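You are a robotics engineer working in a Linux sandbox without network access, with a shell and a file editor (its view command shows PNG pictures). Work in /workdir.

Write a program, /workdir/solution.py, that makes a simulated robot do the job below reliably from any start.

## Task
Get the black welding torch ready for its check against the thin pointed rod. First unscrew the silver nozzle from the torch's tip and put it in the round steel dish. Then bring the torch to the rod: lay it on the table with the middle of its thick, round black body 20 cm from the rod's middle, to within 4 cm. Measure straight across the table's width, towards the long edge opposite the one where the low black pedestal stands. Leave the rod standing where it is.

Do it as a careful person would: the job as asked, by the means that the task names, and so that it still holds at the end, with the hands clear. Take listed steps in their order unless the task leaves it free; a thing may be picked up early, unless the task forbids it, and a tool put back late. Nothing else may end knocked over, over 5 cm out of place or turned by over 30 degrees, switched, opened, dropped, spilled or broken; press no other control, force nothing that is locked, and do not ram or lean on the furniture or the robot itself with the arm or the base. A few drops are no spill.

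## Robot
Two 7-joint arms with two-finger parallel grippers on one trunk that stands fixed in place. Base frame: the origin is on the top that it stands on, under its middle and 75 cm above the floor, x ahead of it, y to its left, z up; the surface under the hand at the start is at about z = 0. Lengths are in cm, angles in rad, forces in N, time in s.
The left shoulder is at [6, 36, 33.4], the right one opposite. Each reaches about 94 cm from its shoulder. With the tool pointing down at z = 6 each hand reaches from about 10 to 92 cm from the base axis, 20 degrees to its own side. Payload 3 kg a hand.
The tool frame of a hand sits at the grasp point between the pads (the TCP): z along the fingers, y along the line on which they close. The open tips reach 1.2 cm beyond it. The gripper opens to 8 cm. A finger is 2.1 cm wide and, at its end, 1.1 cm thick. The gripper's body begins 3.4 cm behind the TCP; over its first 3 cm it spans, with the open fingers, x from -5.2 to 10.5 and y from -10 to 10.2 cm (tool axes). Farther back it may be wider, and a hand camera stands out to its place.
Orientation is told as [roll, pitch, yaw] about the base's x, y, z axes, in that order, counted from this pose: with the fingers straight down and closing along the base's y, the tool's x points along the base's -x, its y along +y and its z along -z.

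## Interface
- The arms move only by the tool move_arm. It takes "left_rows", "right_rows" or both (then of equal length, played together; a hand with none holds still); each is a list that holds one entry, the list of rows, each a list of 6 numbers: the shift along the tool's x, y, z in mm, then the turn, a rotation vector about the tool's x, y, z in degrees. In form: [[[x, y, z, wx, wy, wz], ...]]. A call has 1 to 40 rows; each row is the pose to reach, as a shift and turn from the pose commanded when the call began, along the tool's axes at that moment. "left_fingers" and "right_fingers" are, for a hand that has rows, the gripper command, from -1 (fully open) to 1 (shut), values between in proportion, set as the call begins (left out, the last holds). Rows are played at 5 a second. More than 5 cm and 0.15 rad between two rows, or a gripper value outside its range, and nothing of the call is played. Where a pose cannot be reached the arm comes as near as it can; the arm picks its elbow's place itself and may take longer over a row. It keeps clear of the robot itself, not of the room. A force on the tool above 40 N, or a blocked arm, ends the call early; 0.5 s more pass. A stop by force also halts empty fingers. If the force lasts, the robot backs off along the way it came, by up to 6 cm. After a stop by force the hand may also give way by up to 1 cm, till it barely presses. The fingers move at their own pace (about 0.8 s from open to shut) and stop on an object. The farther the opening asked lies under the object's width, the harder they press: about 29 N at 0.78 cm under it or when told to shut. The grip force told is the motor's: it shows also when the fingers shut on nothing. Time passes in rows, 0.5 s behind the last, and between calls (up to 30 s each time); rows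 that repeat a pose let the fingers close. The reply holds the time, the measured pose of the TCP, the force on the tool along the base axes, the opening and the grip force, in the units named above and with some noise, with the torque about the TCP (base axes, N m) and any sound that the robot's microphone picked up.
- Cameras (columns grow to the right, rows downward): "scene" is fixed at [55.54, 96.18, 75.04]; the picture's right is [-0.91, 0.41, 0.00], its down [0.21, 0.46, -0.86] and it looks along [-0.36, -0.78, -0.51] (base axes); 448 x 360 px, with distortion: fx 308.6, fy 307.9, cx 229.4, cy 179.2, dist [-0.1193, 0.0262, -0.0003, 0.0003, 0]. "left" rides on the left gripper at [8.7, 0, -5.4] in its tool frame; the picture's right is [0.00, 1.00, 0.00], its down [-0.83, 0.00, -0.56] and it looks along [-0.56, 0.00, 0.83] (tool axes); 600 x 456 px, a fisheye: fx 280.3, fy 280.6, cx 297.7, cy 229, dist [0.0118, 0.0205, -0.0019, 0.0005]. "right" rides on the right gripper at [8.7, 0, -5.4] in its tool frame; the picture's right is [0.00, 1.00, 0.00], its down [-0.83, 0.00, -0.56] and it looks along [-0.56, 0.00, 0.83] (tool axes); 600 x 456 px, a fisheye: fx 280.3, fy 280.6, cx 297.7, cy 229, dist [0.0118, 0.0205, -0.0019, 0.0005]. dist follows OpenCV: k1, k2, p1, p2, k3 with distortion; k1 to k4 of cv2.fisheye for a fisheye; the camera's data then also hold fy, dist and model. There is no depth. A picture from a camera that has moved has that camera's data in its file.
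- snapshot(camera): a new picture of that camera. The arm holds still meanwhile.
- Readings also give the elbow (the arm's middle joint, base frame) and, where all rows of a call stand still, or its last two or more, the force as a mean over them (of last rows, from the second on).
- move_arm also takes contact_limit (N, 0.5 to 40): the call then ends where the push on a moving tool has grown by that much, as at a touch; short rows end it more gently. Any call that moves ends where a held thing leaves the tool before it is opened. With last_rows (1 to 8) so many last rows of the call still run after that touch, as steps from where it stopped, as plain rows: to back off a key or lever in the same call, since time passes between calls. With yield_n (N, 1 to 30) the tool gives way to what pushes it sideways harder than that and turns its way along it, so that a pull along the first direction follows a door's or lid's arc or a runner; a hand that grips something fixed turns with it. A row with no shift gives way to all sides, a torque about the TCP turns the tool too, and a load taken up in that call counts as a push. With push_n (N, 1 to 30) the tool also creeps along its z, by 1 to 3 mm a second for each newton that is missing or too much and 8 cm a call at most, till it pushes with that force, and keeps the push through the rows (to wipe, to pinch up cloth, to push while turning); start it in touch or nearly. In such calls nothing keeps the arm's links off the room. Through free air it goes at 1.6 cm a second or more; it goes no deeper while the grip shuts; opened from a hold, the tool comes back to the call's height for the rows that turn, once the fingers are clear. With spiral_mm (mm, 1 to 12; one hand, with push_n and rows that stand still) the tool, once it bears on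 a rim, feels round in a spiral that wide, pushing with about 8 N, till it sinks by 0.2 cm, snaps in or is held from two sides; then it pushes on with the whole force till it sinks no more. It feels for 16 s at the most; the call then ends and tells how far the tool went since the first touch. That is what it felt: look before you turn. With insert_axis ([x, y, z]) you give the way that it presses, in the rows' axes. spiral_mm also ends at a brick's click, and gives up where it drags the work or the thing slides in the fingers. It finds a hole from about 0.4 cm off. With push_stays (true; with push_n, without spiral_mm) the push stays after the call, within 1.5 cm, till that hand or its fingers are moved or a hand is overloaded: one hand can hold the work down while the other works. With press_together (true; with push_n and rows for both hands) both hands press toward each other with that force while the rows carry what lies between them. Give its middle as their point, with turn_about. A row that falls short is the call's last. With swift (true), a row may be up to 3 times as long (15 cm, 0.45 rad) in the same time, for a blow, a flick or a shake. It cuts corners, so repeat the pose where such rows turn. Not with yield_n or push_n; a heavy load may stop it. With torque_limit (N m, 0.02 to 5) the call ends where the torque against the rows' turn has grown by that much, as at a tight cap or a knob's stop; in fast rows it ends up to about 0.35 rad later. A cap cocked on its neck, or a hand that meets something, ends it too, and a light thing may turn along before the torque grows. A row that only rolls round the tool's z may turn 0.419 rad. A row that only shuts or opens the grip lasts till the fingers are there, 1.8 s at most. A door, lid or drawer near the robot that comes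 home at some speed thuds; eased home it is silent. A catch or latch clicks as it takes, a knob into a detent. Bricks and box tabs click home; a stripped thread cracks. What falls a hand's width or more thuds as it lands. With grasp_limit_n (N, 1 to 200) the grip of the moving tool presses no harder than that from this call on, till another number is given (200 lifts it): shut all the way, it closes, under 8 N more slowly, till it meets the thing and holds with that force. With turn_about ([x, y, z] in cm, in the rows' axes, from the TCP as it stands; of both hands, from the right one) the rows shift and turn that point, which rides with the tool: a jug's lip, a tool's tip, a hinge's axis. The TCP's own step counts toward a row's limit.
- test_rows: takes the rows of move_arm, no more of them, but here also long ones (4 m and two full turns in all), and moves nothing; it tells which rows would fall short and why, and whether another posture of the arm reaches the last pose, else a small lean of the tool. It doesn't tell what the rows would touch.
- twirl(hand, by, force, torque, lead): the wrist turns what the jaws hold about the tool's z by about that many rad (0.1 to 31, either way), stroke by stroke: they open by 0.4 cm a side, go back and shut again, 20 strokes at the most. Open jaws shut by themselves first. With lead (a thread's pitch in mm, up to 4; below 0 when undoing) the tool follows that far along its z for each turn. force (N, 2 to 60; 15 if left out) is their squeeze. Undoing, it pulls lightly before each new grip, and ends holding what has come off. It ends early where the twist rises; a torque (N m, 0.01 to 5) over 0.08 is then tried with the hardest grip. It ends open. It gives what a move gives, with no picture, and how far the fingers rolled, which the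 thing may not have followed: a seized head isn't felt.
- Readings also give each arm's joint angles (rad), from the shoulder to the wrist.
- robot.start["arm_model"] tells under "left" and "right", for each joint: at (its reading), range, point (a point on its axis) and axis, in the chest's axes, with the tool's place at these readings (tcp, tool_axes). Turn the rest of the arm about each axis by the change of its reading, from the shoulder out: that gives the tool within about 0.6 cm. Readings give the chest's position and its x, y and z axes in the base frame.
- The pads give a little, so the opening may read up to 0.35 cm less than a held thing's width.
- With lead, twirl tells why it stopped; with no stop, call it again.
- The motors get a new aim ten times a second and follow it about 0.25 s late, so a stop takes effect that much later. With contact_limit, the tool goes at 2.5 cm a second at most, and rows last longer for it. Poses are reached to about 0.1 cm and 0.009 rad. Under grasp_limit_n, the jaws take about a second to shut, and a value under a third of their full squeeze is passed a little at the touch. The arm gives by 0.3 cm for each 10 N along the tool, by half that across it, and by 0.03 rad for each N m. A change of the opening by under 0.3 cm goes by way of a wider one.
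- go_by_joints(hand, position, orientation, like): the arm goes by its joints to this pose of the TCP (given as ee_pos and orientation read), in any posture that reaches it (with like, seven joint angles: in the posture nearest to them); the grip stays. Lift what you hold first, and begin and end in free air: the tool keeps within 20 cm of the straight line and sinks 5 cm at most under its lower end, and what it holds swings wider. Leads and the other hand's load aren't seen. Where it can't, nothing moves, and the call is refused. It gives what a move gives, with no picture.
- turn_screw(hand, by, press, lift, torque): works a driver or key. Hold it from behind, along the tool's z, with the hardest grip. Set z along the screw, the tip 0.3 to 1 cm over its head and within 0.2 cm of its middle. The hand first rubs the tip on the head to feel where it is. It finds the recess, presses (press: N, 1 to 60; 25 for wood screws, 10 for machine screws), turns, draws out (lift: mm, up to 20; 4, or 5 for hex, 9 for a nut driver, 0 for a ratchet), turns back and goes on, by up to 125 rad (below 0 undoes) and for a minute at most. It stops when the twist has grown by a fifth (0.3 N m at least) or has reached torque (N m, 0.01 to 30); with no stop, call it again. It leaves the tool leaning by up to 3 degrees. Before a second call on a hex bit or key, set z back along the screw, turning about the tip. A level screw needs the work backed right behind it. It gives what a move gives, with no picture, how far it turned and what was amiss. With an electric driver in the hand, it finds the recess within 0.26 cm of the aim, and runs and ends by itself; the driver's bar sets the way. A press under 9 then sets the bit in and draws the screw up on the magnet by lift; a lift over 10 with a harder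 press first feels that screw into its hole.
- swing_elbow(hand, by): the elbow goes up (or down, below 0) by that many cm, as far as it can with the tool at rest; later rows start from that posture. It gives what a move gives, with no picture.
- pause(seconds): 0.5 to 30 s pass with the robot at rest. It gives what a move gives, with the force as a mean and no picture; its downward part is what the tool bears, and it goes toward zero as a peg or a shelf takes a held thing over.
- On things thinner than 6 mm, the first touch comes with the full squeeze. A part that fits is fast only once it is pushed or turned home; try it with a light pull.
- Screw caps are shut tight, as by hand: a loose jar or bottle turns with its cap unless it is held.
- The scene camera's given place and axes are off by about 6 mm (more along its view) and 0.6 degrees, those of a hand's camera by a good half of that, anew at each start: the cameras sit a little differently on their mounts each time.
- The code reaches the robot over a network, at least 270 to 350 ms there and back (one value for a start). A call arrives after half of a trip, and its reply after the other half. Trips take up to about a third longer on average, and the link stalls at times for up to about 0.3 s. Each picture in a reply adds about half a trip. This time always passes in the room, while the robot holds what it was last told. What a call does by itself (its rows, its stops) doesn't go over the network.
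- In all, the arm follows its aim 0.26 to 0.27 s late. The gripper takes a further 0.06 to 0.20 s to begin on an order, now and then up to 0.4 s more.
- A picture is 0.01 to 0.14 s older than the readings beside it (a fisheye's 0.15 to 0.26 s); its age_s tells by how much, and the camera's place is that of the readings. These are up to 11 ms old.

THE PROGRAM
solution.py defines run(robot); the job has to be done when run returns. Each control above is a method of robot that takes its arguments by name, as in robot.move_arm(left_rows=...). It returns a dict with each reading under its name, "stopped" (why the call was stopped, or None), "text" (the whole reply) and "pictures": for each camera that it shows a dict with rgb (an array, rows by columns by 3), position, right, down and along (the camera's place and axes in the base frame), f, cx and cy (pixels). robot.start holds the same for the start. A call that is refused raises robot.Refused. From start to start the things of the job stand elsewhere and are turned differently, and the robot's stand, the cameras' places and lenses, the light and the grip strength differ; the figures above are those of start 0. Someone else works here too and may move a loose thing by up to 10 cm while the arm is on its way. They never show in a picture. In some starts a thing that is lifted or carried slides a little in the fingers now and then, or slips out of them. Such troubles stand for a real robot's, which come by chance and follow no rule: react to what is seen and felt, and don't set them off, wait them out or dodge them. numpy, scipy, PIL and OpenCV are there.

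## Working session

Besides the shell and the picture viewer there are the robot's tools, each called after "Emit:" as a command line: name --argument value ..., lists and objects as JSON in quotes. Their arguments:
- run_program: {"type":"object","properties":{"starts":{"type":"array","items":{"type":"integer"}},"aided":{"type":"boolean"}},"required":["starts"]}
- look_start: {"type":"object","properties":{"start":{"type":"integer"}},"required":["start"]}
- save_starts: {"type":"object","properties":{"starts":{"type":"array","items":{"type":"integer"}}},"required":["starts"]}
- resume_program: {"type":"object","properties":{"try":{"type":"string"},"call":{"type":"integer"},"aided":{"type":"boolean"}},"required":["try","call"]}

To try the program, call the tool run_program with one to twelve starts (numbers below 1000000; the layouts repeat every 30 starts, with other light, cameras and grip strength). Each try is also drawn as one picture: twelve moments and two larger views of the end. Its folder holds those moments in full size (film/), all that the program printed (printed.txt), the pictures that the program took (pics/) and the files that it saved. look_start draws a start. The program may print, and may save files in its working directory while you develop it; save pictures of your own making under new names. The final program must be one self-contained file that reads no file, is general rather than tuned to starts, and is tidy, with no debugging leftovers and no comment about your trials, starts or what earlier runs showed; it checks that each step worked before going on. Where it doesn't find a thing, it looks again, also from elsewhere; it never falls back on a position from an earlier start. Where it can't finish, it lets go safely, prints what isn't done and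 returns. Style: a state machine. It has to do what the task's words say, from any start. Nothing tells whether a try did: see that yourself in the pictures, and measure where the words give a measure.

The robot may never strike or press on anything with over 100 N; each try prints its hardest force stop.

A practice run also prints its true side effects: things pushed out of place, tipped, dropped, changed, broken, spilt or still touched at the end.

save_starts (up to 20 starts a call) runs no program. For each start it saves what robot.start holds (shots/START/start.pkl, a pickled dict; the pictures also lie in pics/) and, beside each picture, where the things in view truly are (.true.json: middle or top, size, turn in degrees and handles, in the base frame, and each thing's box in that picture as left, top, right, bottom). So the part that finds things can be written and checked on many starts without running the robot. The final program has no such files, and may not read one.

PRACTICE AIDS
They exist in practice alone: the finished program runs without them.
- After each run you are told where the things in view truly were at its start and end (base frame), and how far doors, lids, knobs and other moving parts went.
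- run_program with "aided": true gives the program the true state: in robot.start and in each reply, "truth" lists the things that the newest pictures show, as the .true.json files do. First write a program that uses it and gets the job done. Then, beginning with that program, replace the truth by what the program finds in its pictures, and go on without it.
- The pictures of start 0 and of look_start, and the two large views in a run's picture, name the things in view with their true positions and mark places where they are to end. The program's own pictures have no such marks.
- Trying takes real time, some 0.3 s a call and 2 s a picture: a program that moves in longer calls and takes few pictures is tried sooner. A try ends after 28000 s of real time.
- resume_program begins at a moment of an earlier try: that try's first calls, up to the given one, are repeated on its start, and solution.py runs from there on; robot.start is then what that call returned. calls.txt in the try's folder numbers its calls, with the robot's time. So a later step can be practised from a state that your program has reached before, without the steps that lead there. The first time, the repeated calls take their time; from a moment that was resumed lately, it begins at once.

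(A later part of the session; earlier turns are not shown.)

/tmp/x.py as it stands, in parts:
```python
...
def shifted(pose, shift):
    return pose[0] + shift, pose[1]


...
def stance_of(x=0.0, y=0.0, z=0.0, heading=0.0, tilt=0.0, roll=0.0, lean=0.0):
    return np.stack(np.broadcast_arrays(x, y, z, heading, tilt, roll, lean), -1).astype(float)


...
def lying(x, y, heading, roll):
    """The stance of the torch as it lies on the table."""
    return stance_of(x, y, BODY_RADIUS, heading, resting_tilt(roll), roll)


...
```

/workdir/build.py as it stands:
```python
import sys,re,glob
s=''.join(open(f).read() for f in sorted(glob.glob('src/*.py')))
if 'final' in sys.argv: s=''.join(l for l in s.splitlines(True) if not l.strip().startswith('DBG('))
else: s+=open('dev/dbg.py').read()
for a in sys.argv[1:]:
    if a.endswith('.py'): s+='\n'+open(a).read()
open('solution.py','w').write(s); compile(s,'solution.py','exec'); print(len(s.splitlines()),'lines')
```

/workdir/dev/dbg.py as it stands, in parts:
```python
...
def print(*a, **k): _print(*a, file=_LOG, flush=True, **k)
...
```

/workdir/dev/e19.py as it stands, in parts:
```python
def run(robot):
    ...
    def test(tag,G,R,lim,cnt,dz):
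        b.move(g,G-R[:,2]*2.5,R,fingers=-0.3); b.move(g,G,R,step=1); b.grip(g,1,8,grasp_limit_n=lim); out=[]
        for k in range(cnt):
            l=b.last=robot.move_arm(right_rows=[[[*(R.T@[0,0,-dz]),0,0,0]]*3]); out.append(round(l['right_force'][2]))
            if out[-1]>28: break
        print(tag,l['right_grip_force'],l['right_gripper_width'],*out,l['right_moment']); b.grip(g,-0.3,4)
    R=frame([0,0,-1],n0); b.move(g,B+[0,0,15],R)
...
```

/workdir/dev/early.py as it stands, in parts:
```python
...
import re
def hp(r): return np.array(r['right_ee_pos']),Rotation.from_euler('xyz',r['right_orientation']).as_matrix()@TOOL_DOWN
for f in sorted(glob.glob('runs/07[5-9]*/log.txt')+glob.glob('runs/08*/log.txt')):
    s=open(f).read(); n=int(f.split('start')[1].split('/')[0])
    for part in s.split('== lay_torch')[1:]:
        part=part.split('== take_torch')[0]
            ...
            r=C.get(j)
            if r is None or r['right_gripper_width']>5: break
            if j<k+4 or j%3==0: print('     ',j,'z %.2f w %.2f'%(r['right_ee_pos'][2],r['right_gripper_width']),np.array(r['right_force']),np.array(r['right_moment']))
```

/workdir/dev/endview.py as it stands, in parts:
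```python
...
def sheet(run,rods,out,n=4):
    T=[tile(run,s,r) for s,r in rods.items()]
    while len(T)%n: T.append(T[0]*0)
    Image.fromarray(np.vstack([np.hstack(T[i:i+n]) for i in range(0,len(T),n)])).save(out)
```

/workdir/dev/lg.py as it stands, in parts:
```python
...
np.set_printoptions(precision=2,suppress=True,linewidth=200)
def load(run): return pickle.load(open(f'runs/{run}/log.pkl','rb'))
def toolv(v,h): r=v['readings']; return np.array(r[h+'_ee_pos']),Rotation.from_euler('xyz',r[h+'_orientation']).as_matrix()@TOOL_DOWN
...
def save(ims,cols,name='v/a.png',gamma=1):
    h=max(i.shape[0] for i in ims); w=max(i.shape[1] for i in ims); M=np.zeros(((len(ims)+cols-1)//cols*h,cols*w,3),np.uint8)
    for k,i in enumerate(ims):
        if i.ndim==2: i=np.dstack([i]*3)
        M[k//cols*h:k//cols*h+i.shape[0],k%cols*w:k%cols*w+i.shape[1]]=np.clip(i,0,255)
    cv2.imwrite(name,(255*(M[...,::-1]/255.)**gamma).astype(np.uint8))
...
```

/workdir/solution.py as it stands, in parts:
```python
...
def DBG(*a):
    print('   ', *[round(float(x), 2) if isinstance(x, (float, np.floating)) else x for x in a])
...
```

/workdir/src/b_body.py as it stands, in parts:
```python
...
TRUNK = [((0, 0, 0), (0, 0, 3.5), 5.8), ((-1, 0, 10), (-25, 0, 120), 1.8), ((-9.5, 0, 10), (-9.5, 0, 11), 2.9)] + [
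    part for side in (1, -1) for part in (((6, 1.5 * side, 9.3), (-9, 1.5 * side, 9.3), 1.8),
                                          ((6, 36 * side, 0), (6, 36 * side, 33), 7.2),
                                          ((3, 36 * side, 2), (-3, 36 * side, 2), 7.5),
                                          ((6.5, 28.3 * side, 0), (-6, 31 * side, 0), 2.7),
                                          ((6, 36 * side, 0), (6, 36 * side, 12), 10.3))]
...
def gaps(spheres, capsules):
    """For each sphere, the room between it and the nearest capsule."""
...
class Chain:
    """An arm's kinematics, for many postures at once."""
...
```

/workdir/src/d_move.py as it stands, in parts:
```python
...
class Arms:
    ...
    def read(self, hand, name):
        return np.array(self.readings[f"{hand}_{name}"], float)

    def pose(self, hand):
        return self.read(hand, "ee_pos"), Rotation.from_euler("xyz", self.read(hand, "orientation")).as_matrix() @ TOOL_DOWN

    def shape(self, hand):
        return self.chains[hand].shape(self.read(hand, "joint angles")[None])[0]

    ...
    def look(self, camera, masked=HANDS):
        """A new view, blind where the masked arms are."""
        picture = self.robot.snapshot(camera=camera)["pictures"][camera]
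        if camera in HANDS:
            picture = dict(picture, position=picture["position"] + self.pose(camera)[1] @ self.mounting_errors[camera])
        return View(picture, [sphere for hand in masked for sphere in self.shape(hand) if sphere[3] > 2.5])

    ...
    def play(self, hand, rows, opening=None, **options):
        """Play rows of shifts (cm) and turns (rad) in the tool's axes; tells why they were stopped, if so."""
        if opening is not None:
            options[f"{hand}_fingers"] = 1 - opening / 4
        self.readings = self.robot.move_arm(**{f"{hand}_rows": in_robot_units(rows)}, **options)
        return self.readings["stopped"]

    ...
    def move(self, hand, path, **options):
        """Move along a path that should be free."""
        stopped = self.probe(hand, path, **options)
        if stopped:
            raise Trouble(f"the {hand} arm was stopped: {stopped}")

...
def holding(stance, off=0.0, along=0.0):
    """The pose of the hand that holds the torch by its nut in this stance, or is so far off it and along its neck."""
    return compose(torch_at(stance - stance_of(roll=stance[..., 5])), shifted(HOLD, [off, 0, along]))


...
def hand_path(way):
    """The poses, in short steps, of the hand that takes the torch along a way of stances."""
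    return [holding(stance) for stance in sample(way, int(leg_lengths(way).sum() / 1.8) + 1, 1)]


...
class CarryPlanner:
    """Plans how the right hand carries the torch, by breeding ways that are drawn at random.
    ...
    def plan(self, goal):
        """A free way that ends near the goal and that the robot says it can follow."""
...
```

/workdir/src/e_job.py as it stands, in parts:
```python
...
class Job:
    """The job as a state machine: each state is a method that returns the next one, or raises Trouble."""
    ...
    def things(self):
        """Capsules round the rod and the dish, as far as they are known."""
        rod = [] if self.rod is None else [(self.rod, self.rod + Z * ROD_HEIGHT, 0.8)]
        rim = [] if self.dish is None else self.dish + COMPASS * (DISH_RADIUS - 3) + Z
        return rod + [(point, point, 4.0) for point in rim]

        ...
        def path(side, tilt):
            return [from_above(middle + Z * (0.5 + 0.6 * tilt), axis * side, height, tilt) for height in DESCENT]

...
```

```bash
cd /workdir && cat > /tmp/w3.py <<'EOF'
exec(open('dev/lg.py').read())
import sys
for run,a,b in (('093_start605',152,164),('091_start635',138,146),('093_start575',128,135),('092_start575',143,149)):
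    L=load(run); ch=Chain(L['arm_model']['right'],np.array([0,0,33.4])); print(run)
    for n,name,r in L['calls']:
        if a<=n<=b:
            q=np.array([r['right_joint angles']]); S=ch.shape(q)[0]
            print(n,name[:4],np.array(r['right_ee_pos']),q[0],np.array(r['right_force']),np.array(r['right_moment']),'el',np.array(r['right_elbow']).round(0),'minz %.1f'%(S[:,2]-S[:,3]).min(), 'tr %.1f'%gaps(S[8:],TRUNK).min(), (r['stopped'] or '')[30:50])
print([r['stopped'] for n,name,r in load('093_start605')['calls'] if n==155])
EOF
python3 /tmp/w3.py
```

```text
093_start605
152 move [29.39 -8.86  8.22] [-0.32  0.28  0.91  2.68  0.79  0.68  0.39] [  0.6  -0.9 -12.9] [-0.34 -0.58 -0.02] el [ 21. -34.  62.] minz 6.3 tr 12.6 
153 move [22.24 -2.72  7.29] [-0.28  0.45  1.19  2.73  1.61  0.3   0.33] [  0.8  -1.  -12.3] [-0.59 -0.33  0.  ] el [ 24. -33.  61.] minz 5.7 tr 10.1 
154 move [14.16 -2.95  3.52] [ 0.14  0.47  0.9   2.73  2.46  0.42 -0.32] [  0.3   0.3 -12. ] [-0.67 -0.24  0.  ] el [ 24. -27.  59.] minz 2.0 tr 3.3 : the force on the t
155 move [14.18 -2.99  3.47] [ 0.14  0.47  0.9   2.73  2.46  0.41 -0.32] [  1.    0.1 -12.4] [-0.69 -0.23 -0.02] el [ 24. -27.  59.] minz 1.9 tr 3.5  the force on the to
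156 move [14.22 -3.05  3.54] [ 0.13  0.47  0.9   2.74  2.45  0.41 -0.31] [ -1.    0.4 -12.1] [-0.67 -0.24  0.  ] el [ 24. -27.  59.] minz 2.0 tr 3.5  the force on the to
157 move [14.2  -3.16  3.46] [ 0.13  0.47  0.9   2.74  2.46  0.42 -0.31] [  0.2   0.  -12.7] [-0.67 -0.22 -0.02] el [ 24. -27.  59.] minz 1.9 tr 3.6  the force on the to
158 move [14.22 -3.2   3.44] [ 0.13  0.47  0.9   2.74  2.45  0.42 -0.31] [ 1.  -1.2  3.9] [-0.92 -0.24  0.34] el [ 24. -27.  59.] minz 1.9 tr 3.6 
159 move [14.22 -3.2   3.44] [ 0.13  0.47  0.9   2.74  2.45  0.42 -0.31] [ 0.1  0.6 -5.1] [-0.47 -0.22  0.11] el [ 24. -27.  59.] minz 1.9 tr 3.6 
160 move [14.22 -3.2   3.44] [ 0.13  0.47  0.9   2.74  2.45  0.42 -0.31] [-0.4  0.4  0.8] [-0.74 -0.17 -0.26] el [ 24. -27.  59.] minz 1.9 tr 3.6 
161 move [14.21 -3.19  3.48] [ 0.13  0.47  0.9   2.74  2.45  0.42 -0.31] [ 0.5 -0.2  1.3] [-0.07  0.    0.02] el [ 23. -27.  59.] minz 1.9 tr 3.6 
162 move [14.14 -3.24  9.09] [-0.32  0.24  1.48  2.84  2.3   0.38  0.07] [-0.2  1.   0.1] [ 0.01  0.   -0.01] el [ 17. -31.  64.] minz 7.5 tr 2.3 
091_start635
138 move [28.73 -8.07 10.41] [-0.23  0.09  0.99  2.71  0.55  0.65  0.95] [ -0.3  -0.4 -12.5] [-0.41 -0.57 -0.02] el [ 15. -31.  64.] minz 8.7 tr 12.0 
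139 move [17.62 -3.21  7.02] [-0.03  0.27  1.08  2.79  2.31  0.43  0.03] [ -0.6   0.1 -11.3] [-0.72 -0.19  0.  ] el [ 18. -29.  63.] minz 5.4 tr 5.2 
140 move [13.72 -3.25  3.88] [ 0.2   0.4   0.87  2.78  2.58  0.48 -0.32] [ 2.1 -8.3  3.2] [ 0.03  0.05 -0.08] el [ 22. -26.  60.] minz 2.3 tr 2.9 : the force on the t
141 move [13.64 -3.19  3.93] [ 0.2   0.4   0.87  2.78  2.59  0.49 -0.32] [ -0.4   0.2 -11.9] [-0.73 -0.19  0.02] el [ 21. -27.  60.] minz 2.3 tr 2.9 
142 move [13.73 -3.23  3.76] [ 0.2   0.41  0.86  2.78  2.58  0.51 -0.33] [ 2.1 -3.8 -3. ] [-0.26 -0.03  0.01] el [ 22. -26.  60.] minz 2.1 tr 3.0 
143 move [13.77 -3.31  3.79] [ 0.21  0.4   0.86  2.78  2.59  0.49 -0.33] [0.4 0.6 0.6] [0.   0.01 0.  ] el [ 22. -26.  60.] minz 2.2 tr 3.0 
144 move [13.74 -3.18  9.59] [ 0.09 -0.1   1.23  2.92  2.36  0.6   0.35] [-0.6 -0.1  0.2] [ 0.02 -0.01 -0.02] el [  5. -28.  65.] minz 8.0 tr 1.7 
146 move [14.88 -7.42 22.02] [ 2.07 -0.9  -0.8   2.98  2.12 -0.28  0.35] [-0.6 -1.3  0.8] [ 0.03 -0.01  0.01] el [ 21. -51.  58.] minz 20.4 tr 5.8 
093_start575
128 move [ 38.67 -17.44  11.11] [-0.19  0.25  0.72  2.44 -0.27  1.04  0.49] [  0.    1.4 -12.2] [ 0.23 -0.62 -0.02] el [ 21. -33.  63.] minz 9.1 tr 16.4 
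129 move [20.24 -1.97  7.77] [-0.18  0.36  1.16  2.74  1.98  0.38  0.29] [  0.5   0.5 -11.7] [-0.7  -0.2  -0.02] el [ 21. -31.  62.] minz 5.8 tr 7.3 
130 move [13.55 -3.27  3.54] [ 0.14  0.46  0.9   2.76  2.41  0.45 -0.14] [ -0.1   0.1 -11.2] [-0.69 -0.17  0.03] el [ 24. -27.  59.] minz 1.6 tr 3.0 : the force on the t
131 move [13.62 -3.28  3.44] [ 0.13  0.47  0.9   2.76  2.39  0.46 -0.14] [-2.6  2.   2.3] [-0.71  0.02  0.06] el [ 24. -27.  60.] minz 1.5 tr 3.2 
132 move [13.63 -3.28  3.44] [ 0.13  0.47  0.9   2.76  2.39  0.46 -0.13] [-3.3 -0.4 -0.9] [-0.72 -0.03  0.  ] el [ 24. -27.  59.] minz 1.5 tr 3.2 
133 move [13.66 -3.24  3.59] [ 0.13  0.46  0.9   2.76  2.39  0.45 -0.13] [ 0.6 -0.7  3.2] [-0.22 -0.06  0.03] el [ 24. -27.  59.] minz 1.6 tr 3.2 
134 move [13.48 -3.1   9.18] [-0.34  0.21  1.51  2.86  2.26  0.45  0.26] [ 0.   0.  -0.1] [ 0.    0.   -0.01] el [ 15. -30.  64.] minz 7.3 tr 1.6 
092_start575
143 move [24.2  -5.94  7.89] [-1.59 -0.13  2.46  2.79  1.62  0.74  0.26] [ -0.6   0.6 -12.5] [-0.55 -0.45  0.02] el [ 11. -26.  64.] minz 6.1 tr 10.1 
144 move [18.8  -1.83  7.36] [-1.3  -0.15  2.45  2.81  2.21  0.67  0.31] [  0.1   0.9 -12.9] [-0.66 -0.23  0.01] el [  8. -24.  63.] minz 5.7 tr 5.3 
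145 move [14.86 -1.73  3.75] [-1.18 -0.34  2.42  2.79  2.2   0.85  0.24] [ -0.2  -0.8 -12.2] [-0.63 -0.32  0.04] el [  4. -19.  61.] minz 2.1 tr 3.7 : the force on the t
146 move [14.96 -1.73  3.63] [-1.18 -0.35  2.42  2.79  2.18  0.88  0.24] [-1.3 -2.3 -2.1] [-0.19  0.11  0.18] el [  5. -19.  61.] minz 2.0 tr 3.9 
147 move [14.94 -1.71  3.65] [-1.18 -0.35  2.42  2.79  2.18  0.88  0.24] [ 0.  -0.4 -1. ] [-0.01  0.02 -0.01] el [  5. -19.  61.] minz 2.0 tr 3.8 
148 move [14.65 -1.57  9.46] [-1.1  -0.03  2.33  2.85  2.06  0.6   0.32] [-0.5 -0.3  0.1] [-0.02  0.01  0.02] el [  8. -27.  65.] minz 7.7 tr 2.4 
['stopped in row 2 (right hand): the force on the tool passed its limit at 40 N (the readings are from after the stop); the commanded pose is now the measured one']
```

```bash
cd /workdir && python3 build.py final && grep -c "DBG\|truth\|open(\|pickle" solution.py; awk 'length>125' solution.py | wc -l; python3 -m pyflakes solution.py 2>/dev/null | head; cp solution.py /tmp/final_094.py
```

```text
1354 lines
0
0
```

Emit:
run_program --starts '[684,685,686,687,688,689,690,691,692,693,694,695]'

```text
start 684: the program ran to its end; ended at 345 s after 145 calls; force stops 0; side effects: none; picture: runs/094_start684/film.png
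truly, at the start (base frame, cm): welding torch middle [51.9, -21.4, 3.9], turned -19.0 degrees; gas nozzle middle [47.4, -5.9, 1.1], turned -19.0 degrees; steel parts dish middle [41.7, 41.3, 2.1], turned 141.0 degrees; welding table top top [30.0, 15.0, 0.0], turned -90.0 degrees; thin pointed rod middle [44.2, 11.0, 6.9], turned -78.0 degrees; contact tip middle [40.1, 39.3, 1.7], turned -114.0 degrees; contact tip middle [41.1, 40.6, 1.7], turned -119.0 degrees; contact tip middle [42.2, 41.9, 1.7], turned -124.0 degrees; contact tip middle [43.2, 43.2, 1.7], turned -129.0 degrees
truly, at the end (base frame, cm): welding torch middle [25.4, 1.8, 3.8], turned 167.0 degrees; gas nozzle middle [44.1, 39.1, 2.4], turned -40.0 degrees; steel parts dish middle [41.9, 41.2, 2.1], turned 141.0 degrees; welding table top top [30.0, 15.0, 0.0], turned -90.0 degrees; thin pointed rod middle [44.2, 11.0, 6.9], turned -78.0 degrees; contact tip middle [41.4, 40.5, 1.7], turned -119.0 degrees; contact tip middle [40.3, 39.1, 1.7], turned -114.0 degrees; contact tip middle [42.4, 41.8, 1.7], turned -124.0 degrees; contact tip middle [43.5, 43.1, 1.7], turned -129.0 degrees

start 685: the program ran to its end; ended at 474 s after 210 calls; force stops 0; side effects: none; picture: runs/094_start685/film.png
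truly, at the start (base frame, cm): welding torch middle [51.9, -26.4, 3.9], turned -19.0 degrees; gas nozzle middle [47.4, -10.9, 1.1], turned -19.0 degrees; steel parts dish middle [56.0, 44.9, 2.1], turned 119.0 degrees; welding table top top [30.0, 10.0, 0.0], turned -90.0 degrees; thin pointed rod middle [47.7, 5.0, 6.9], turned -78.0 degrees; contact tip middle [53.7, 43.6, 1.7], turned -136.0 degrees; contact tip middle [55.2, 44.4, 1.7], turned -141.0 degrees; contact tip middle [56.7, 45.3, 1.7], turned -146.0 degrees; contact tip middle [58.2, 46.1, 1.7], turned -151.0 degrees
truly, at the end (base frame, cm): welding torch middle [30.8, 12.4, 3.8], turned -41.0 degrees; gas nozzle middle [54.4, 47.4, 2.4], turned -60.0 degrees; steel parts dish middle [56.0, 44.9, 2.1], turned 119.0 degrees; welding table top top [30.0, 10.0, 0.0], turned -90.0 degrees; thin pointed rod middle [47.7, 5.0, 6.9], turned -78.0 degrees
Trouble: the nozzle does not come loose

start 686: the program ran to its end; ended at 375 s after 164 calls; force stops 0; side effects: none; picture: runs/094_start686/film.png
truly, at the start (base frame, cm): welding torch middle [51.9, -26.4, 3.9], turned -19.0 degrees; gas nozzle middle [47.4, -10.9, 1.1], turned -19.0 degrees; steel parts dish middle [49.2, 33.1, 2.1], turned 77.0 degrees; welding table top top [30.0, 10.0, 0.0], turned -90.0 degrees; contact tip middle [51.6, 32.5, 1.7], turned 167.0 degrees; contact tip middle [50.0, 32.9, 1.7], turned 172.0 degrees; contact tip middle [48.3, 33.3, 1.7], turned 177.0 degrees; contact tip middle [46.7, 33.7, 1.7], turned -178.0 degrees; thin pointed rod middle [28.8, 6.1, 6.9], turned -78.0 degrees
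truly, at the end (base frame, cm): welding torch middle [11.6, -2.5, 3.8], turned 168.0 degrees; gas nozzle middle [48.2, 30.4, 2.4], turned -105.0 degrees; steel parts dish middle [49.2, 33.1, 2.1], turned 77.0 degrees; welding table top top [30.0, 10.0, 0.0], turned -90.0 degrees; thin pointed rod middle [28.8, 6.1, 6.9], turned -78.0 degrees; contact tip middle [46.7, 33.7, 1.7], turned -178.0 degrees; contact tip middle [48.3, 33.3, 1.7], turned 177.0 degrees; contact tip middle [50.0, 32.9, 1.7], turned 172.0 degrees; contact tip middle [51.6, 32.5, 1.7], turned 167.0 degrees

start 687: the program ran to its end; ended at 344 s after 141 calls; force stops 0; side effects: none; picture: runs/094_start687/film.png
truly, at the start (base frame, cm): welding torch middle [51.9, -31.4, 3.9], turned -19.0 degrees; gas nozzle middle [47.4, -15.9, 1.1], turned -19.0 degrees; steel parts dish middle [42.5, 14.2, 2.1], turned 14.0 degrees; welding table top top [30.0, 5.0, 0.0], turned -90.0 degrees; contact tip middle [43.1, 11.8, 1.7], turned 104.0 degrees; contact tip middle [42.7, 13.4, 1.7], turned 108.0 degrees; contact tip middle [42.3, 15.1, 1.7], turned 113.0 degrees; contact tip middle [41.9, 16.7, 1.7], turned 118.0 degrees; thin pointed rod middle [35.4, -7.8, 6.9], turned -78.0 degrees
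truly, at the end (base frame, cm): welding torch middle [21.5, 0.2, 3.8], turned -56.0 degrees; gas nozzle middle [45.2, 15.4, 2.4], turned 9.0 degrees; steel parts dish middle [42.6, 14.2, 2.1], turned 14.0 degrees; welding table top top [30.0, 5.0, 0.0], turned -90.0 degrees; thin pointed rod middle [35.4, -7.8, 6.9], turned -78.0 degrees; contact tip middle [43.2, 11.7, 1.7], turned 104.0 degrees; contact tip middle [42.8, 13.4, 1.7], turned 109.0 degrees; contact tip middle [42.3, 15.0, 1.7], turned 114.0 degrees; contact tip middle [41.9, 16.7, 1.7], turned 119.0 degrees

start 688: the program ran to its end; ended at 333 s after 144 calls; force stops 0; side effects: none; picture: runs/094_start688/film.png
truly, at the start (base frame, cm): welding torch middle [51.9, -21.4, 3.9], turned -19.0 degrees; gas nozzle middle [47.4, -5.9, 1.1], turned -19.0 degrees; steel parts dish middle [59.0, 38.2, 2.1], turned -2.0 degrees; welding table top top [30.0, 15.0, 0.0], turned -90.0 degrees; contact tip middle [58.9, 35.7, 1.7], turned 88.0 degrees; contact tip middle [59.0, 37.4, 1.7], turned 93.0 degrees; contact tip middle [59.0, 39.1, 1.7], turned 98.0 degrees; contact tip middle [59.1, 40.8, 1.7], turned 103.0 degrees; thin pointed rod middle [29.8, 11.4, 6.9], turned -78.0 degrees
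truly, at the end (base frame, cm): welding torch middle [14.2, 2.5, 4.6], turned 174.0 degrees; gas nozzle middle [62.2, 37.9, 2.4], turned -5.0 degrees; steel parts dish middle [59.0, 38.2, 2.1], turned -2.0 degrees; welding table top top [30.0, 15.0, 0.0], turned -90.0 degrees; thin pointed rod middle [29.8, 11.4, 6.9], turned -78.0 degrees; contact tip middle [59.0, 37.4, 1.7], turned 93.0 degrees; contact tip middle [59.0, 39.1, 1.7], turned 98.0 degrees; contact tip middle [58.9, 35.7, 1.7], turned 88.0 degrees; contact tip middle [59.1, 40.8, 1.7], turned 103.0 degrees

start 689: the program ran to its end; ended at 399 s after 174 calls; force stops 0; side effects: none; picture: runs/094_start689/film.png
truly, at the start (base frame, cm): welding torch middle [46.9, -21.4, 3.9], turned -19.0 degrees; gas nozzle middle [42.4, -5.9, 1.1], turned -19.0 degrees; steel parts dish middle [40.5, 42.1, 2.1], turned -137.0 degrees; welding table top top [25.0, 15.0, 0.0], turned -90.0 degrees; contact tip middle [42.3, 40.2, 1.7], turned -32.0 degrees; contact tip middle [41.1, 41.4, 1.7], turned -37.0 degrees; contact tip middle [40.0, 42.7, 1.7], turned -42.0 degrees; contact tip middle [38.8, 43.9, 1.7], turned -47.0 degrees
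truly, at the end (base frame, cm): welding torch middle [11.3, 7.4, 5.5], turned -145.0 degrees; gas nozzle middle [42.3, 44.5, 2.4], turned 45.0 degrees; steel parts dish middle [40.5, 42.1, 2.1], turned -137.0 degrees; welding table top top [25.0, 15.0, 0.0], turned -90.0 degrees; thin pointed rod middle [24.9, 12.1, 6.9], turned -78.0 degrees; contact tip middle [42.3, 40.2, 1.7], turned -32.0 degrees; contact tip middle [41.1, 41.4, 1.7], turned -37.0 degrees; contact tip middle [40.0, 42.7, 1.7], turned -42.0 degrees; contact tip middle [38.8, 43.9, 1.7], turned -47.0 degrees

start 690: the program ran to its end; ended at 355 s after 146 calls; force stops 0; side effects: none; picture: runs/094_start690/film.png
truly, at the start (base frame, cm): welding torch middle [48.3, -3.2, 3.9], turned 26.0 degrees; gas nozzle middle [34.1, 4.6, 1.1], turned 26.0 degrees; steel parts dish middle [20.8, 23.2, 2.1], turned 100.0 degrees
truly, at the end (base frame, cm): welding torch middle [-7.7, -15.5, 3.2], turned 45.0 degrees; gas nozzle middle [21.7, 20.5, 2.4], turned -64.0 degrees; steel parts dish middle [20.8, 23.2, 2.1], turned 100.0 degrees; welding table top top [7.1, 7.1, 0.0], turned -45.0 degrees; thin pointed rod middle [15.5, -5.9, 6.9], turned -33.0 degrees

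start 691: the program ran to its end; ended at 386 s after 167 calls; force stops 0; side effects: none; picture: runs/094_start691/film.png
truly, at the start (base frame, cm): welding torch middle [51.9, -21.4, 3.9], turned -19.0 degrees; gas nozzle middle [47.4, -5.9, 1.1], turned -19.0 degrees; steel parts dish middle [48.1, 40.1, 2.1], turned -72.0 degrees; welding table top top [30.0, 15.0, 0.0], turned -90.0 degrees; contact tip middle [50.6, 40.9, 1.7], turned 33.0 degrees; contact tip middle [49.0, 40.4, 1.7], turned 28.0 degrees; contact tip middle [47.3, 39.8, 1.7], turned 23.0 degrees; contact tip middle [45.7, 39.3, 1.7], turned 18.0 degrees; thin pointed rod middle [34.0, 7.8, 6.9], turned -78.0 degrees
truly, at the end (base frame, cm): welding torch middle [16.2, -1.1, 3.8], turned 176.0 degrees; gas nozzle middle [49.2, 37.2, 2.4], turned -70.0 degrees; steel parts dish middle [48.1, 40.1, 2.1], turned -72.0 degrees; welding table top top [30.0, 15.0, 0.0], turned -90.0 degrees; thin pointed rod middle [34.0, 7.8, 6.9], turned -78.0 degrees; contact tip middle [45.7, 39.3, 1.7], turned 18.0 degrees; contact tip middle [47.4, 39.8, 1.7], turned 23.0 degrees; contact tip middle [49.0, 40.4, 1.7], turned 28.0 degrees; contact tip middle [50.6, 40.9, 1.7], turned 33.0 degrees

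start 692: the program ran to its end; ended at 353 s after 145 calls; force stops 0; side effects: none; picture: runs/094_start692/film.png
truly, at the start (base frame, cm): welding torch middle [51.9, -26.4, 3.9], turned -19.0 degrees; gas nozzle middle [47.4, -10.9, 1.1], turned -19.0 degrees; steel parts dish middle [49.1, 41.7, 2.1], turned 82.0 degrees; welding table top top [30.0, 10.0, 0.0], turned -90.0 degrees; contact tip middle [51.6, 41.4, 1.7], turned 172.0 degrees; contact tip middle [49.9, 41.6, 1.7], turned 177.0 degrees; contact tip middle [48.2, 41.8, 1.7], turned -178.0 degrees; contact tip middle [46.5, 42.1, 1.7], turned -173.0 degrees
truly, at the end (base frame, cm): welding torch middle [19.3, 4.3, 3.8], turned -56.0 degrees; gas nozzle middle [48.4, 38.8, 2.4], turned -99.0 degrees; steel parts dish middle [49.1, 41.7, 2.1], turned 82.0 degrees; welding table top top [30.0, 10.0, 0.0], turned -90.0 degrees; thin pointed rod middle [33.1, -3.0, 6.9], turned -78.0 degrees; contact tip middle [46.5, 42.1, 1.7], turned -173.0 degrees; contact tip middle [48.2, 41.8, 1.7], turned -178.0 degrees

start 693: the program ran to its end; ended at 346 s after 148 calls; force stops 0; side effects: none; picture: runs/094_start693/film.png
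truly, at the start (base frame, cm): welding torch middle [51.9, -26.4, 3.9], turned -19.0 degrees; gas nozzle middle [47.4, -10.9, 1.1], turned -19.0 degrees; steel parts dish middle [57.5, 9.4, 2.1], turned -112.0 degrees; welding table top top [30.0, 10.0, 0.0], turned -90.0 degrees; contact tip middle [58.3, 9.1, 1.7], turned -12.0 degrees; contact tip middle [59.9, 8.4, 1.7], turned -7.0 degrees; contact tip middle [56.8, 9.7, 1.7], turned -17.0 degrees; contact tip middle [55.2, 10.3, 1.7], turned -22.0 degrees; thin pointed rod middle [30.4, -13.8, 6.9], turned -78.0 degrees
truly, at the end (base frame, cm): welding torch middle [18.6, -10.4, 3.8], turned -87.0 degrees; gas nozzle middle [57.0, 6.1, 2.4], turned -110.0 degrees; steel parts dish middle [57.5, 9.4, 2.1], turned -112.0 degrees; welding table top top [30.0, 10.0, 0.0], turned -90.0 degrees; thin pointed rod middle [30.4, -13.8, 6.9], turned -78.0 degrees

start 694: the program ran to its end; ended at 470 s after 205 calls; force stops 0; side effects: none; picture: runs/094_start694/film.png
truly, at the start (base frame, cm): welding torch middle [51.9, -26.4, 3.9], turned -19.0 degrees; gas nozzle middle [47.4, -10.9, 1.1], turned -19.0 degrees; steel parts dish middle [28.6, 25.9, 2.1], turned -159.0 degrees; welding table top top [30.0, 10.0, 0.0], turned -90.0 degrees; thin pointed rod middle [31.5, -5.4, 6.9], turned -78.0 degrees; contact tip middle [29.5, 23.4, 1.7], turned -54.0 degrees; contact tip middle [28.9, 25.0, 1.7], turned -59.0 degrees; contact tip middle [28.3, 26.6, 1.7], turned -64.0 degrees
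truly, at the end (base frame, cm): welding torch middle [19.8, -0.6, 3.8], turned -74.0 degrees; gas nozzle middle [30.9, 28.2, 2.4], turned -136.0 degrees; steel parts dish middle [28.6, 25.9, 2.1], turned -159.0 degrees; welding table top top [30.0, 10.0, 0.0], turned -90.0 degrees; thin pointed rod middle [31.5, -5.4, 6.9], turned -78.0 degrees; contact tip middle [29.5, 23.4, 1.7], turned -54.0 degrees; contact tip middle [28.9, 25.0, 1.7], turned -59.0 degrees; contact tip middle [28.3, 26.6, 1.7], turned -64.0 degrees; contact tip middle [27.6, 28.2, 1.7], turned -70.0 degrees

start 695: the program ran to its end; ended at 365 s after 168 calls; force stops 16, the hardest at 40 N; side effects: none; picture: runs/094_start695/film.png
truly, at the start (base frame, cm): welding torch middle [51.9, -21.4, 3.9], turned -19.0 degrees; gas nozzle middle [47.4, -5.9, 1.1], turned -19.0 degrees; steel parts dish middle [57.5, 8.6, 2.1], turned -80.0 degrees; welding table top top [30.0, 15.0, 0.0], turned -90.0 degrees; contact tip middle [60.1, 9.1, 1.7], turned 25.0 degrees; contact tip middle [58.4, 8.8, 1.7], turned 20.0 degrees; contact tip middle [56.7, 8.5, 1.7], turned 15.0 degrees; contact tip middle [55.0, 8.2, 1.7], turned 10.0 degrees
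truly, at the end (base frame, cm): welding torch middle [14.7, -6.6, 4.6], turned 171.0 degrees; gas nozzle middle [58.6, 5.6, 2.4], turned -81.0 degrees; steel parts dish middle [57.5, 8.6, 2.1], turned -80.0 degrees; welding table top top [30.0, 15.0, 0.0], turned -90.0 degrees; thin pointed rod middle [29.7, 2.1, 6.9], turned -78.0 degrees; contact tip middle [55.0, 8.2, 1.7], turned 10.0 degrees; contact tip middle [56.7, 8.5, 1.7], turned 15.0 degrees
```

```bash
cd /workdir && cat dev/endview.py; cat > /tmp/w4.py <<'EOF'
exec(open('dev/endview.py').read())
sheet('094',{684:(44.2,11),685:(47.7,5),686:(28.8,6.1),687:(35.4,-7.8),688:(29.8,11.4),689:(24.9,12.1),690:(15.5,-5.9),691:(34,7.8),692:(33.1,-3),693:(30.4,-13.8),694:(31.5,-5.4),695:(29.7,2.1)},'v/ends094.png')
EOF
python3 /tmp/w4.py; tail -32 runs/094_start695/calls.txt | tr '\n' ';'
```

```text
import sys, glob, json, numpy as np, cv2
sys.path.insert(0,'/workdir')
from PIL import Image
import importlib.util
spec=importlib.util.spec_from_file_location('S','/workdir/solution.py'); S=importlib.util.module_from_spec(spec); spec.loader.exec_module(S)
def load(f):
    j=json.load(open(f.replace('.png','.json'))); j['rgb']=np.array(Image.open(f).convert('RGB')); return j
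def tile(run,s,rod):
    f=sorted(glob.glob(f'/workdir/runs/{run}_start{s}/pics/*_right.png'))[-1]
    p=load(f); v=S.View(p)
    a=np.array([-1,0,0.]) if s%30 else np.array([-1,-1,0])/2**.5
    g=np.array([*rod,4.9])+20*a
    img=p['rgb'].copy()
    c=v.project(g+4*S.level(np.linspace(0,6.283,40))).astype(np.int32)
    cv2.polylines(img,[c],True,(0,255,0),1); u=v.project(g).astype(int); cv2.drawMarker(img,tuple(map(int,u)),(0,255,0),cv2.MARKER_CROSS,8)
    w=int(np.clip(np.ptp(c,axis=0).max()*1.6,60,150))
    pad=np.pad(img,((200,200),(200,200),(0,0)))
    t=cv2.resize(pad[u[1]+200-w:u[1]+200+w,u[0]+200-w:u[0]+200+w],(280,280)); cv2.putText(t,str(s),(4,18),0,0.6,(255,255,0),2)
    return t
def sheet(run,rods,out,n=4):
    T=[tile(run,s,r) for s,r in rods.items()]
    while len(T)%n: T.append(T[0]*0)
    Image.fromarray(np.vstack([np.hstack(T[i:i+n]) for i in range(0,len(T),n)])).save(out)
137 316.1 s move_arm;138 317.5 s move_arm;139 318.9 s move_arm;140 320.4 s move_arm;141 321.2 s move_arm;142 322.6 s move_arm;143 324.0 s move_arm;144 325.4 s move_arm;145 326.3 s move_arm;146 328.0 s move_arm;147 329.7 s move_arm;148 331.4 s move_arm;149 332.7 s move_arm;150 333.8 s move_arm;151 335.0 s move_arm;152 336.4 s move_arm;153 338.4 s move_arm;154 340.7 s move_arm;155 342.3 s move_arm;156 343.9 s move_arm;157 345.1 s move_arm;158 346.3 s move_arm;159 347.5 s move_arm;160 348.6 s move_arm;161 350.0 s move_arm;162 352.2 s move_arm;163 355.4 s move_arm;164 355.7 s test_rows;165 363.6 s move_arm;166 363.9 s snapshot;167 364.6 s snapshot;168 365.0 s snapshot;
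```

View /workdir/v/ends094.png

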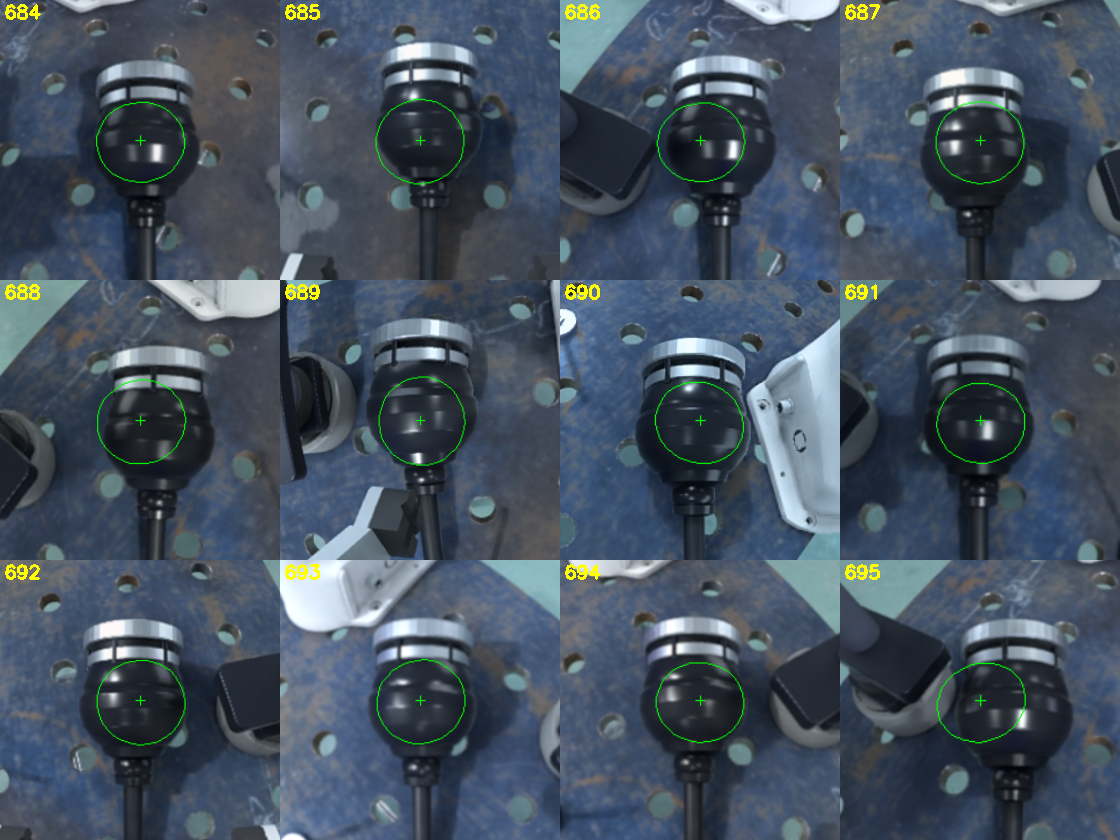

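```bash
cd /workdir && cat > dev/x_spike.py <<'EOF'
def stand_torch(self):
    a = self.arms
    goal = lying(12, 3, -1.25, self.torch[5])
    way = CarryPlanner(a, self.table, self.things(), self.torch, lambda e: 3 * np.linalg.norm((e - goal)[:, :2], axis=1) + 200 * (1 - np.cos((e - goal)[:, 3])) + 20 * abs(e[:, 6]), []).plan(goal)
    a.move("right", hand_path(way[:2]), length=0.6)
    a.move("right", hand_path(way[1:6]))
    for dx, dy, dh, dt in ((0, 0, 0, 0), (0, 0, 0, -0.1), (0, 0, 0, 0.1), (3, 0, 0, 0), (6, 0, 0, 0), (0, 3, 0, 0), (0, 0, 0.2, 0), (0, 0, 0, 0)):
        st = goal + stance_of(dx, dy, heading=dh, tilt=dt)
        top = 1.2 + max(dt, 0) * 20
        a.move("right", [shifted(holding(st), Z * (top + 1.5)), shifted(holding(st), Z * top)], length=0.6)
        out = []
        for k in range(16):
            s = a.play("right", [[*(-0.25 * Z @ a.pose("right")[1]), 0, 0, 0]] * 3)
            f = a.read("right", "force")
            out.append('%.2f:%s%.0f' % (a.pose("right")[0][2] - holding(st)[0][2], '!' if s else '', f[2]))
            if f[2] > 5 or sum('!' in o for o in out) > 2: break
        print('SP', dx, dy, dh, dt, ' '.join(out), a.read("right", "joint angles"), a.read("right", "gripper_width"))
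        a.move("right", [shifted(a.pose("right"), Z * 3)], length=0.6)
    a.look("left"); a.look("scene")
    return None
Job.stand_torch = stand_torch
EOF
python3 build.py dev/x_spike.py
```

```text
1457 lines
```

Emit:
run_program --starts '[5,6]' --aided true

```text
start 5: the program ran to its end; ended at 224 s after 104 calls; force stops 0; side effects: torch is still touched; picture: runs/095_start5/film.png
truly, at the start (base frame, cm): welding torch middle [51.9, -21.4, 3.9], turned -19.0 degrees; gas nozzle middle [47.4, -5.9, 1.1], turned -19.0 degrees; steel parts dish middle [57.5, 8.6, 2.1], turned -80.0 degrees; welding table top top [30.0, 15.0, 0.0], turned -90.0 degrees; contact tip middle [55.0, 8.2, 1.7], turned 10.0 degrees; contact tip middle [56.7, 8.5, 1.7], turned 15.0 degrees; contact tip middle [58.4, 8.8, 1.7], turned 20.0 degrees; contact tip middle [60.1, 9.1, 1.7], turned 25.0 degrees; thin pointed rod middle [29.7, 2.1, 6.9], turned -78.0 degrees
truly, at the end (base frame, cm): welding torch middle [11.2, -5.9, 6.3], turned 156.0 degrees; steel parts dish middle [57.5, 8.6, 2.1], turned -80.0 degrees; welding table top top [30.0, 15.0, 0.0], turned -90.0 degrees; thin pointed rod middle [29.7, 2.1, 6.9], turned -78.0 degrees
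Not done: the nozzle is not seen in the dish.
Not done: the torch does not lie at its place by the rod.

start 6: the program ran to its end; ended at 233 s after 109 calls; force stops 0; side effects: torch is still touched; picture: runs/095_start6/film.png
truly, at the start (base frame, cm): welding torch middle [51.9, -26.4, 3.9], turned -19.0 degrees; gas nozzle middle [47.4, -10.9, 1.1], turned -19.0 degrees; steel parts dish middle [43.0, 18.5, 2.1], turned 103.0 degrees; welding table top top [30.0, 10.0, 0.0], turned -90.0 degrees; contact tip middle [45.4, 19.1, 1.7], turned -167.0 degrees; contact tip middle [43.8, 18.7, 1.7], turned -162.0 degrees; contact tip middle [42.1, 18.3, 1.7], turned -157.0 degrees; contact tip middle [40.5, 17.9, 1.7], turned -152.0 degrees; thin pointed rod middle [31.1, 4.1, 6.9], turned -78.0 degrees
truly, at the end (base frame, cm): welding torch middle [11.5, -6.0, 6.6], turned 157.0 degrees; steel parts dish middle [43.0, 18.5, 2.1], turned 103.0 degrees; welding table top top [30.0, 10.0, 0.0], turned -90.0 degrees; thin pointed rod middle [31.1, 4.1, 6.9], turned -78.0 degrees; contact tip middle [40.5, 17.9, 1.7], turned -152.0 degrees; contact tip middle [42.1, 18.3, 1.7], turned -157.0 degrees; contact tip middle [43.8, 18.7, 1.7], turned -162.0 degrees; contact tip middle [45.4, 19.1, 1.7], turned -167.0 degrees
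Not done: the nozzle is not seen in the dish.
Not done: the torch does not lie at its place by the rod.
```

```bash
cd /workdir && grep -h "^SP" runs/095_start5/log.txt runs/095_start6/log.txt
```

```text
SP 0 0 0 0 0.95:-12 0.71:-14 0.42:-13 0.25:-10 0.19:-3 0.11:4 0.11:14 [ 2.51 -1.29 -2.27  2.7  -2.64  0.29 -2.47] 3.65
SP 0 0 0 -0.1 0.99:-12 0.73:-13 0.46:-13 0.31:-7 0.24:-1 0.19:4 0.02:6 [ 2.56 -1.18 -2.21  2.74 -2.52  0.35 -2.45] 3.65
SP 0 0 0 0.1 2.95:-13 2.69:-13 2.42:-12 2.19:-12 1.90:-12 1.66:-10 1.44:-8 1.18:-8 0.97:-11 0.79:-1 0.80:10 [ 2.48 -1.33 -2.29  2.69 -2.7   0.28 -2.46] 3.65
SP 3 0 0 0 0.96:-13 0.73:-12 0.60:-8 0.53:-3 0.36:0 0.21:4 0.20:12 [ 2.46 -1.28 -2.27  2.67 -2.49  0.26 -2.65] 3.65
SP 6 0 0 0 1.10:-13 0.85:-13 0.64:-12 0.58:-5 0.49:-0 0.22:1 0.21:8 [ 2.48 -1.23 -2.28  2.62 -2.42  0.17 -2.69] 3.65
SP 0 3 0 0 1.00:-12 0.72:-12 0.60:-9 0.50:-1 0.51:-1 0.27:1 0.22:8 [ 2.53 -1.38 -2.24  2.67 -2.55  0.38 -2.56] 3.65
SP 0 0 0.2 0 0.95:-12 0.69:-12 0.61:-8 0.52:-2 0.51:-1 0.42:-6 0.35:0 0.23:5 0.23:11 [ 2.6  -1.21 -2.32  2.62 -2.36  0.11 -2.85] 3.65
SP 0 0 0 0 0.93:-13 0.70:-13 0.62:-7 0.55:-2 0.34:1 0.25:4 0.25:10 [ 2.5  -1.28 -2.27  2.71 -2.63  0.3  -2.48] 3.65
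SP 0 0 0 0 0.97:-13 0.74:-13 0.52:-13 0.22:-12 0.02:-14 -0.12:-9 -0.12:4 -0.13:13 [-0.58  1.24  0.89  2.69 -2.65  0.29 -2.38] 3.65
SP 0 0 0 -0.1 1.02:-12 0.74:-12 0.48:-13 0.34:-14 -0.00:-13 -0.11:-7 -0.21:-1 -0.22:-0 -0.42:2 -0.57:5 -0.71:8 [-0.54  1.15  0.92  2.71 -2.57  0.32 -2.37] 3.65
SP 0 0 0 0.1 2.91:-12 2.70:-12 2.44:-13 2.21:-10 2.03:-11 1.76:-10 1.47:-4 1.21:-6 1.03:-6 0.80:-5 0.61:1 0.61:11 [-0.62  1.3   0.87  2.69 -2.7   0.28 -2.42] 3.63
SP 3 0 0 0 0.86:-13 0.68:-13 0.43:-13 0.28:-7 0.22:-3 0.12:0 0.00:5 0.00:13 [-0.61  1.22  0.88  2.64 -2.62  0.21 -2.45] 3.63
SP 6 0 0 0 0.97:-14 0.76:-13 0.51:-12 0.28:-9 0.24:-3 0.19:-1 0.01:1 -0.01:6 [-0.59  1.17  0.87  2.58 -2.56  0.12 -2.48] 3.63
SP 0 3 0 0 0.93:-13 0.70:-13 0.48:-12 0.29:-10 0.22:-4 0.11:0 0.03:4 0.02:10 [-0.53  1.31  0.91  2.64 -2.63  0.33 -2.4 ] 3.64
SP 0 0 0.2 0 0.85:-13 0.64:-13 0.45:-12 0.26:-8 0.19:-3 0.01:4 0.01:9 [-0.43  1.13  0.84  2.58 -2.52  0.05 -2.56] 3.64
SP 0 0 0 0 0.96:-13 0.72:-13 0.45:-13 0.30:-11 0.23:-5 0.10:-1 0.02:6 [-0.63  1.27  0.87  2.7  -2.65  0.3  -2.45] 3.64
```

```bash
cd /workdir && cat > /tmp/w5.py <<'EOF'
exec(open('dev/lg.py').read())
import os
for d in sorted(glob.glob('runs/0[6-9]*')):
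    if not os.path.exists(d+'/log.pkl'): continue
    s=open(d+'/log.txt').read()
    l=int(d.split('start')[1])%30
    if l not in (5,6,26) and 'passed its limit' not in s: continue
    try: L=pickle.load(open(d+'/log.pkl','rb'))
    except Exception: continue
    if not L.get('calls') or '== lay_torch' not in s: continue
    n0=int(s[s.index('== lay_torch'):].split()[3])
    st=[(n,r) for n,name,r in L['calls'] if n>n0 and r['stopped']]
    if not st: continue
    n,r=st[0]; k=sum('limit' in r['stopped'] for n,r in st)
    o=np.array(r['right_orientation'])
    print(d[5:],l,'spikes',k,np.array(r['right_ee_pos']),np.array(r['right_joint angles']),r['right_gripper_width'],'%.0f'%r['right_grip_force'])
EOF
python3 /tmp/w5.py
```

```text
066_start305 5 spikes 0 [14.79 -2.9   3.4 ] [-1.21 -0.41  2.35  2.77  1.93  1.04  0.62] 3.6 33
068_start335 5 spikes 0 [14.24 -2.73  3.68] [-0.85 -0.59  2.07  2.8   2.01  1.23  0.69] 3.62 43
068_start336 6 spikes 0 [15.4  -1.59  3.48] [0.07 0.54 0.95 2.68 1.82 0.34 0.37] 3.65 25
069_start335 5 spikes 0 [13.84 -3.26  3.74] [ 0.16  0.43  0.9   2.76  2.49  0.45 -0.28] 3.65 44
071_start354 24 spikes 0 [26.15  4.6   3.31] [0.56 0.45 0.43 2.46 1.95 0.46 0.25] 3.64 38
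071_start356 26 spikes 0 [13.44  2.86  4.28] [-0.69 -0.75  2.01  2.68  2.    1.28  0.51] 3.61 27
072_start381 21 spikes 1 [ 44.35 -15.9   19.33] [-0.93  0.13  1.1   2.51  1.    1.08 -2.4 ] 1.83 30
074_start332 2 spikes 1 [20.35  3.26 11.37] [ 0.7   0.41  0.57  2.19 -0.32  1.28  0.12] 3.59 30
078_start506 26 spikes 0 [13.68  1.72  4.21] [ 0.11  0.62  1.04  2.6   1.89  0.19 -0.01] 3.63 30
078_start515 5 spikes 0 [14.   -3.39  4.06] [ 0.14  0.41  0.91  2.77  2.49  0.45 -0.28] 3.62 34
078_start516 6 spikes 0 [15.09 -1.03  3.97] [ 0.23  0.44  0.87  2.68  2.15  0.38 -0.08] 3.62 43
081_start545 5 spikes 1 [ 37.63 -26.31   9.17] [-0.61  0.32  0.7   2.5   0.17  1.07  0.51] 3.64 32
082_start518 8 spikes 1 [18.39 -1.65  8.54] [1.02 0.34 0.12 2.34 0.14 1.16 0.16] 0.01 27
082_start575 5 spikes 0 [14.23 -2.85  3.59] [ 0.2   0.43  0.86  2.75  2.55  0.45 -0.4 ] 3.66 25
084_start605 5 spikes 1 [14.76 -2.85  3.57] [ 0.16  0.45  0.89  2.73  2.32  0.4  -0.24] 3.65 30
087_start532 22 spikes 1 [9.26 9.04 4.4 ] [-0.75 -0.7   2.14  2.49  1.87  1.2   0.07] 3.62 36
087_start575 5 spikes 1 [13.82 -3.37  3.51] [ 0.41  0.33  0.69  2.79  2.47  0.55 -0.12] 3.64 25
091_start635 5 spikes 0 [13.72 -3.25  3.88] [ 0.2   0.4   0.87  2.78  2.58  0.48 -0.32] 3.62 21
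092_start575 5 spikes 0 [14.86 -1.73  3.75] [-1.18 -0.34  2.42  2.79  2.2   0.85  0.24] 3.65 25
093_start575 5 spikes 0 [13.55 -3.27  3.54] [ 0.14  0.46  0.9   2.76  2.41  0.45 -0.14] 3.66 25
093_start605 5 spikes 4 [14.16 -2.95  3.52] [ 0.14  0.47  0.9   2.73  2.46  0.42 -0.32] 3.66 30
```

```bash
cd /workdir && python3 - <<'EOF'
from PIL import Image
import glob
fs=sorted(glob.glob('runs/094_start695/pics/*.png'))[-3:]
print(fs)
ims=[Image.open(f).convert('RGB') for f in fs[:2]]+[Image.open(sorted(glob.glob('runs/094_start695/film/*'))[-2]).convert('RGB')]
W=sum(i.width for i in ims); M=Image.new('RGB',(W,max(i.height for i in ims))); x=0
for i in ims: M.paste(i,(x,0)); x+=i.width
M.save('v/a.png'); print(M.size)
EOF
```

```text
['runs/094_start695/pics/201_right.png', 'runs/094_start695/pics/202_left.png', 'runs/094_start695/pics/203_scene.png']
(1840, 456)
```

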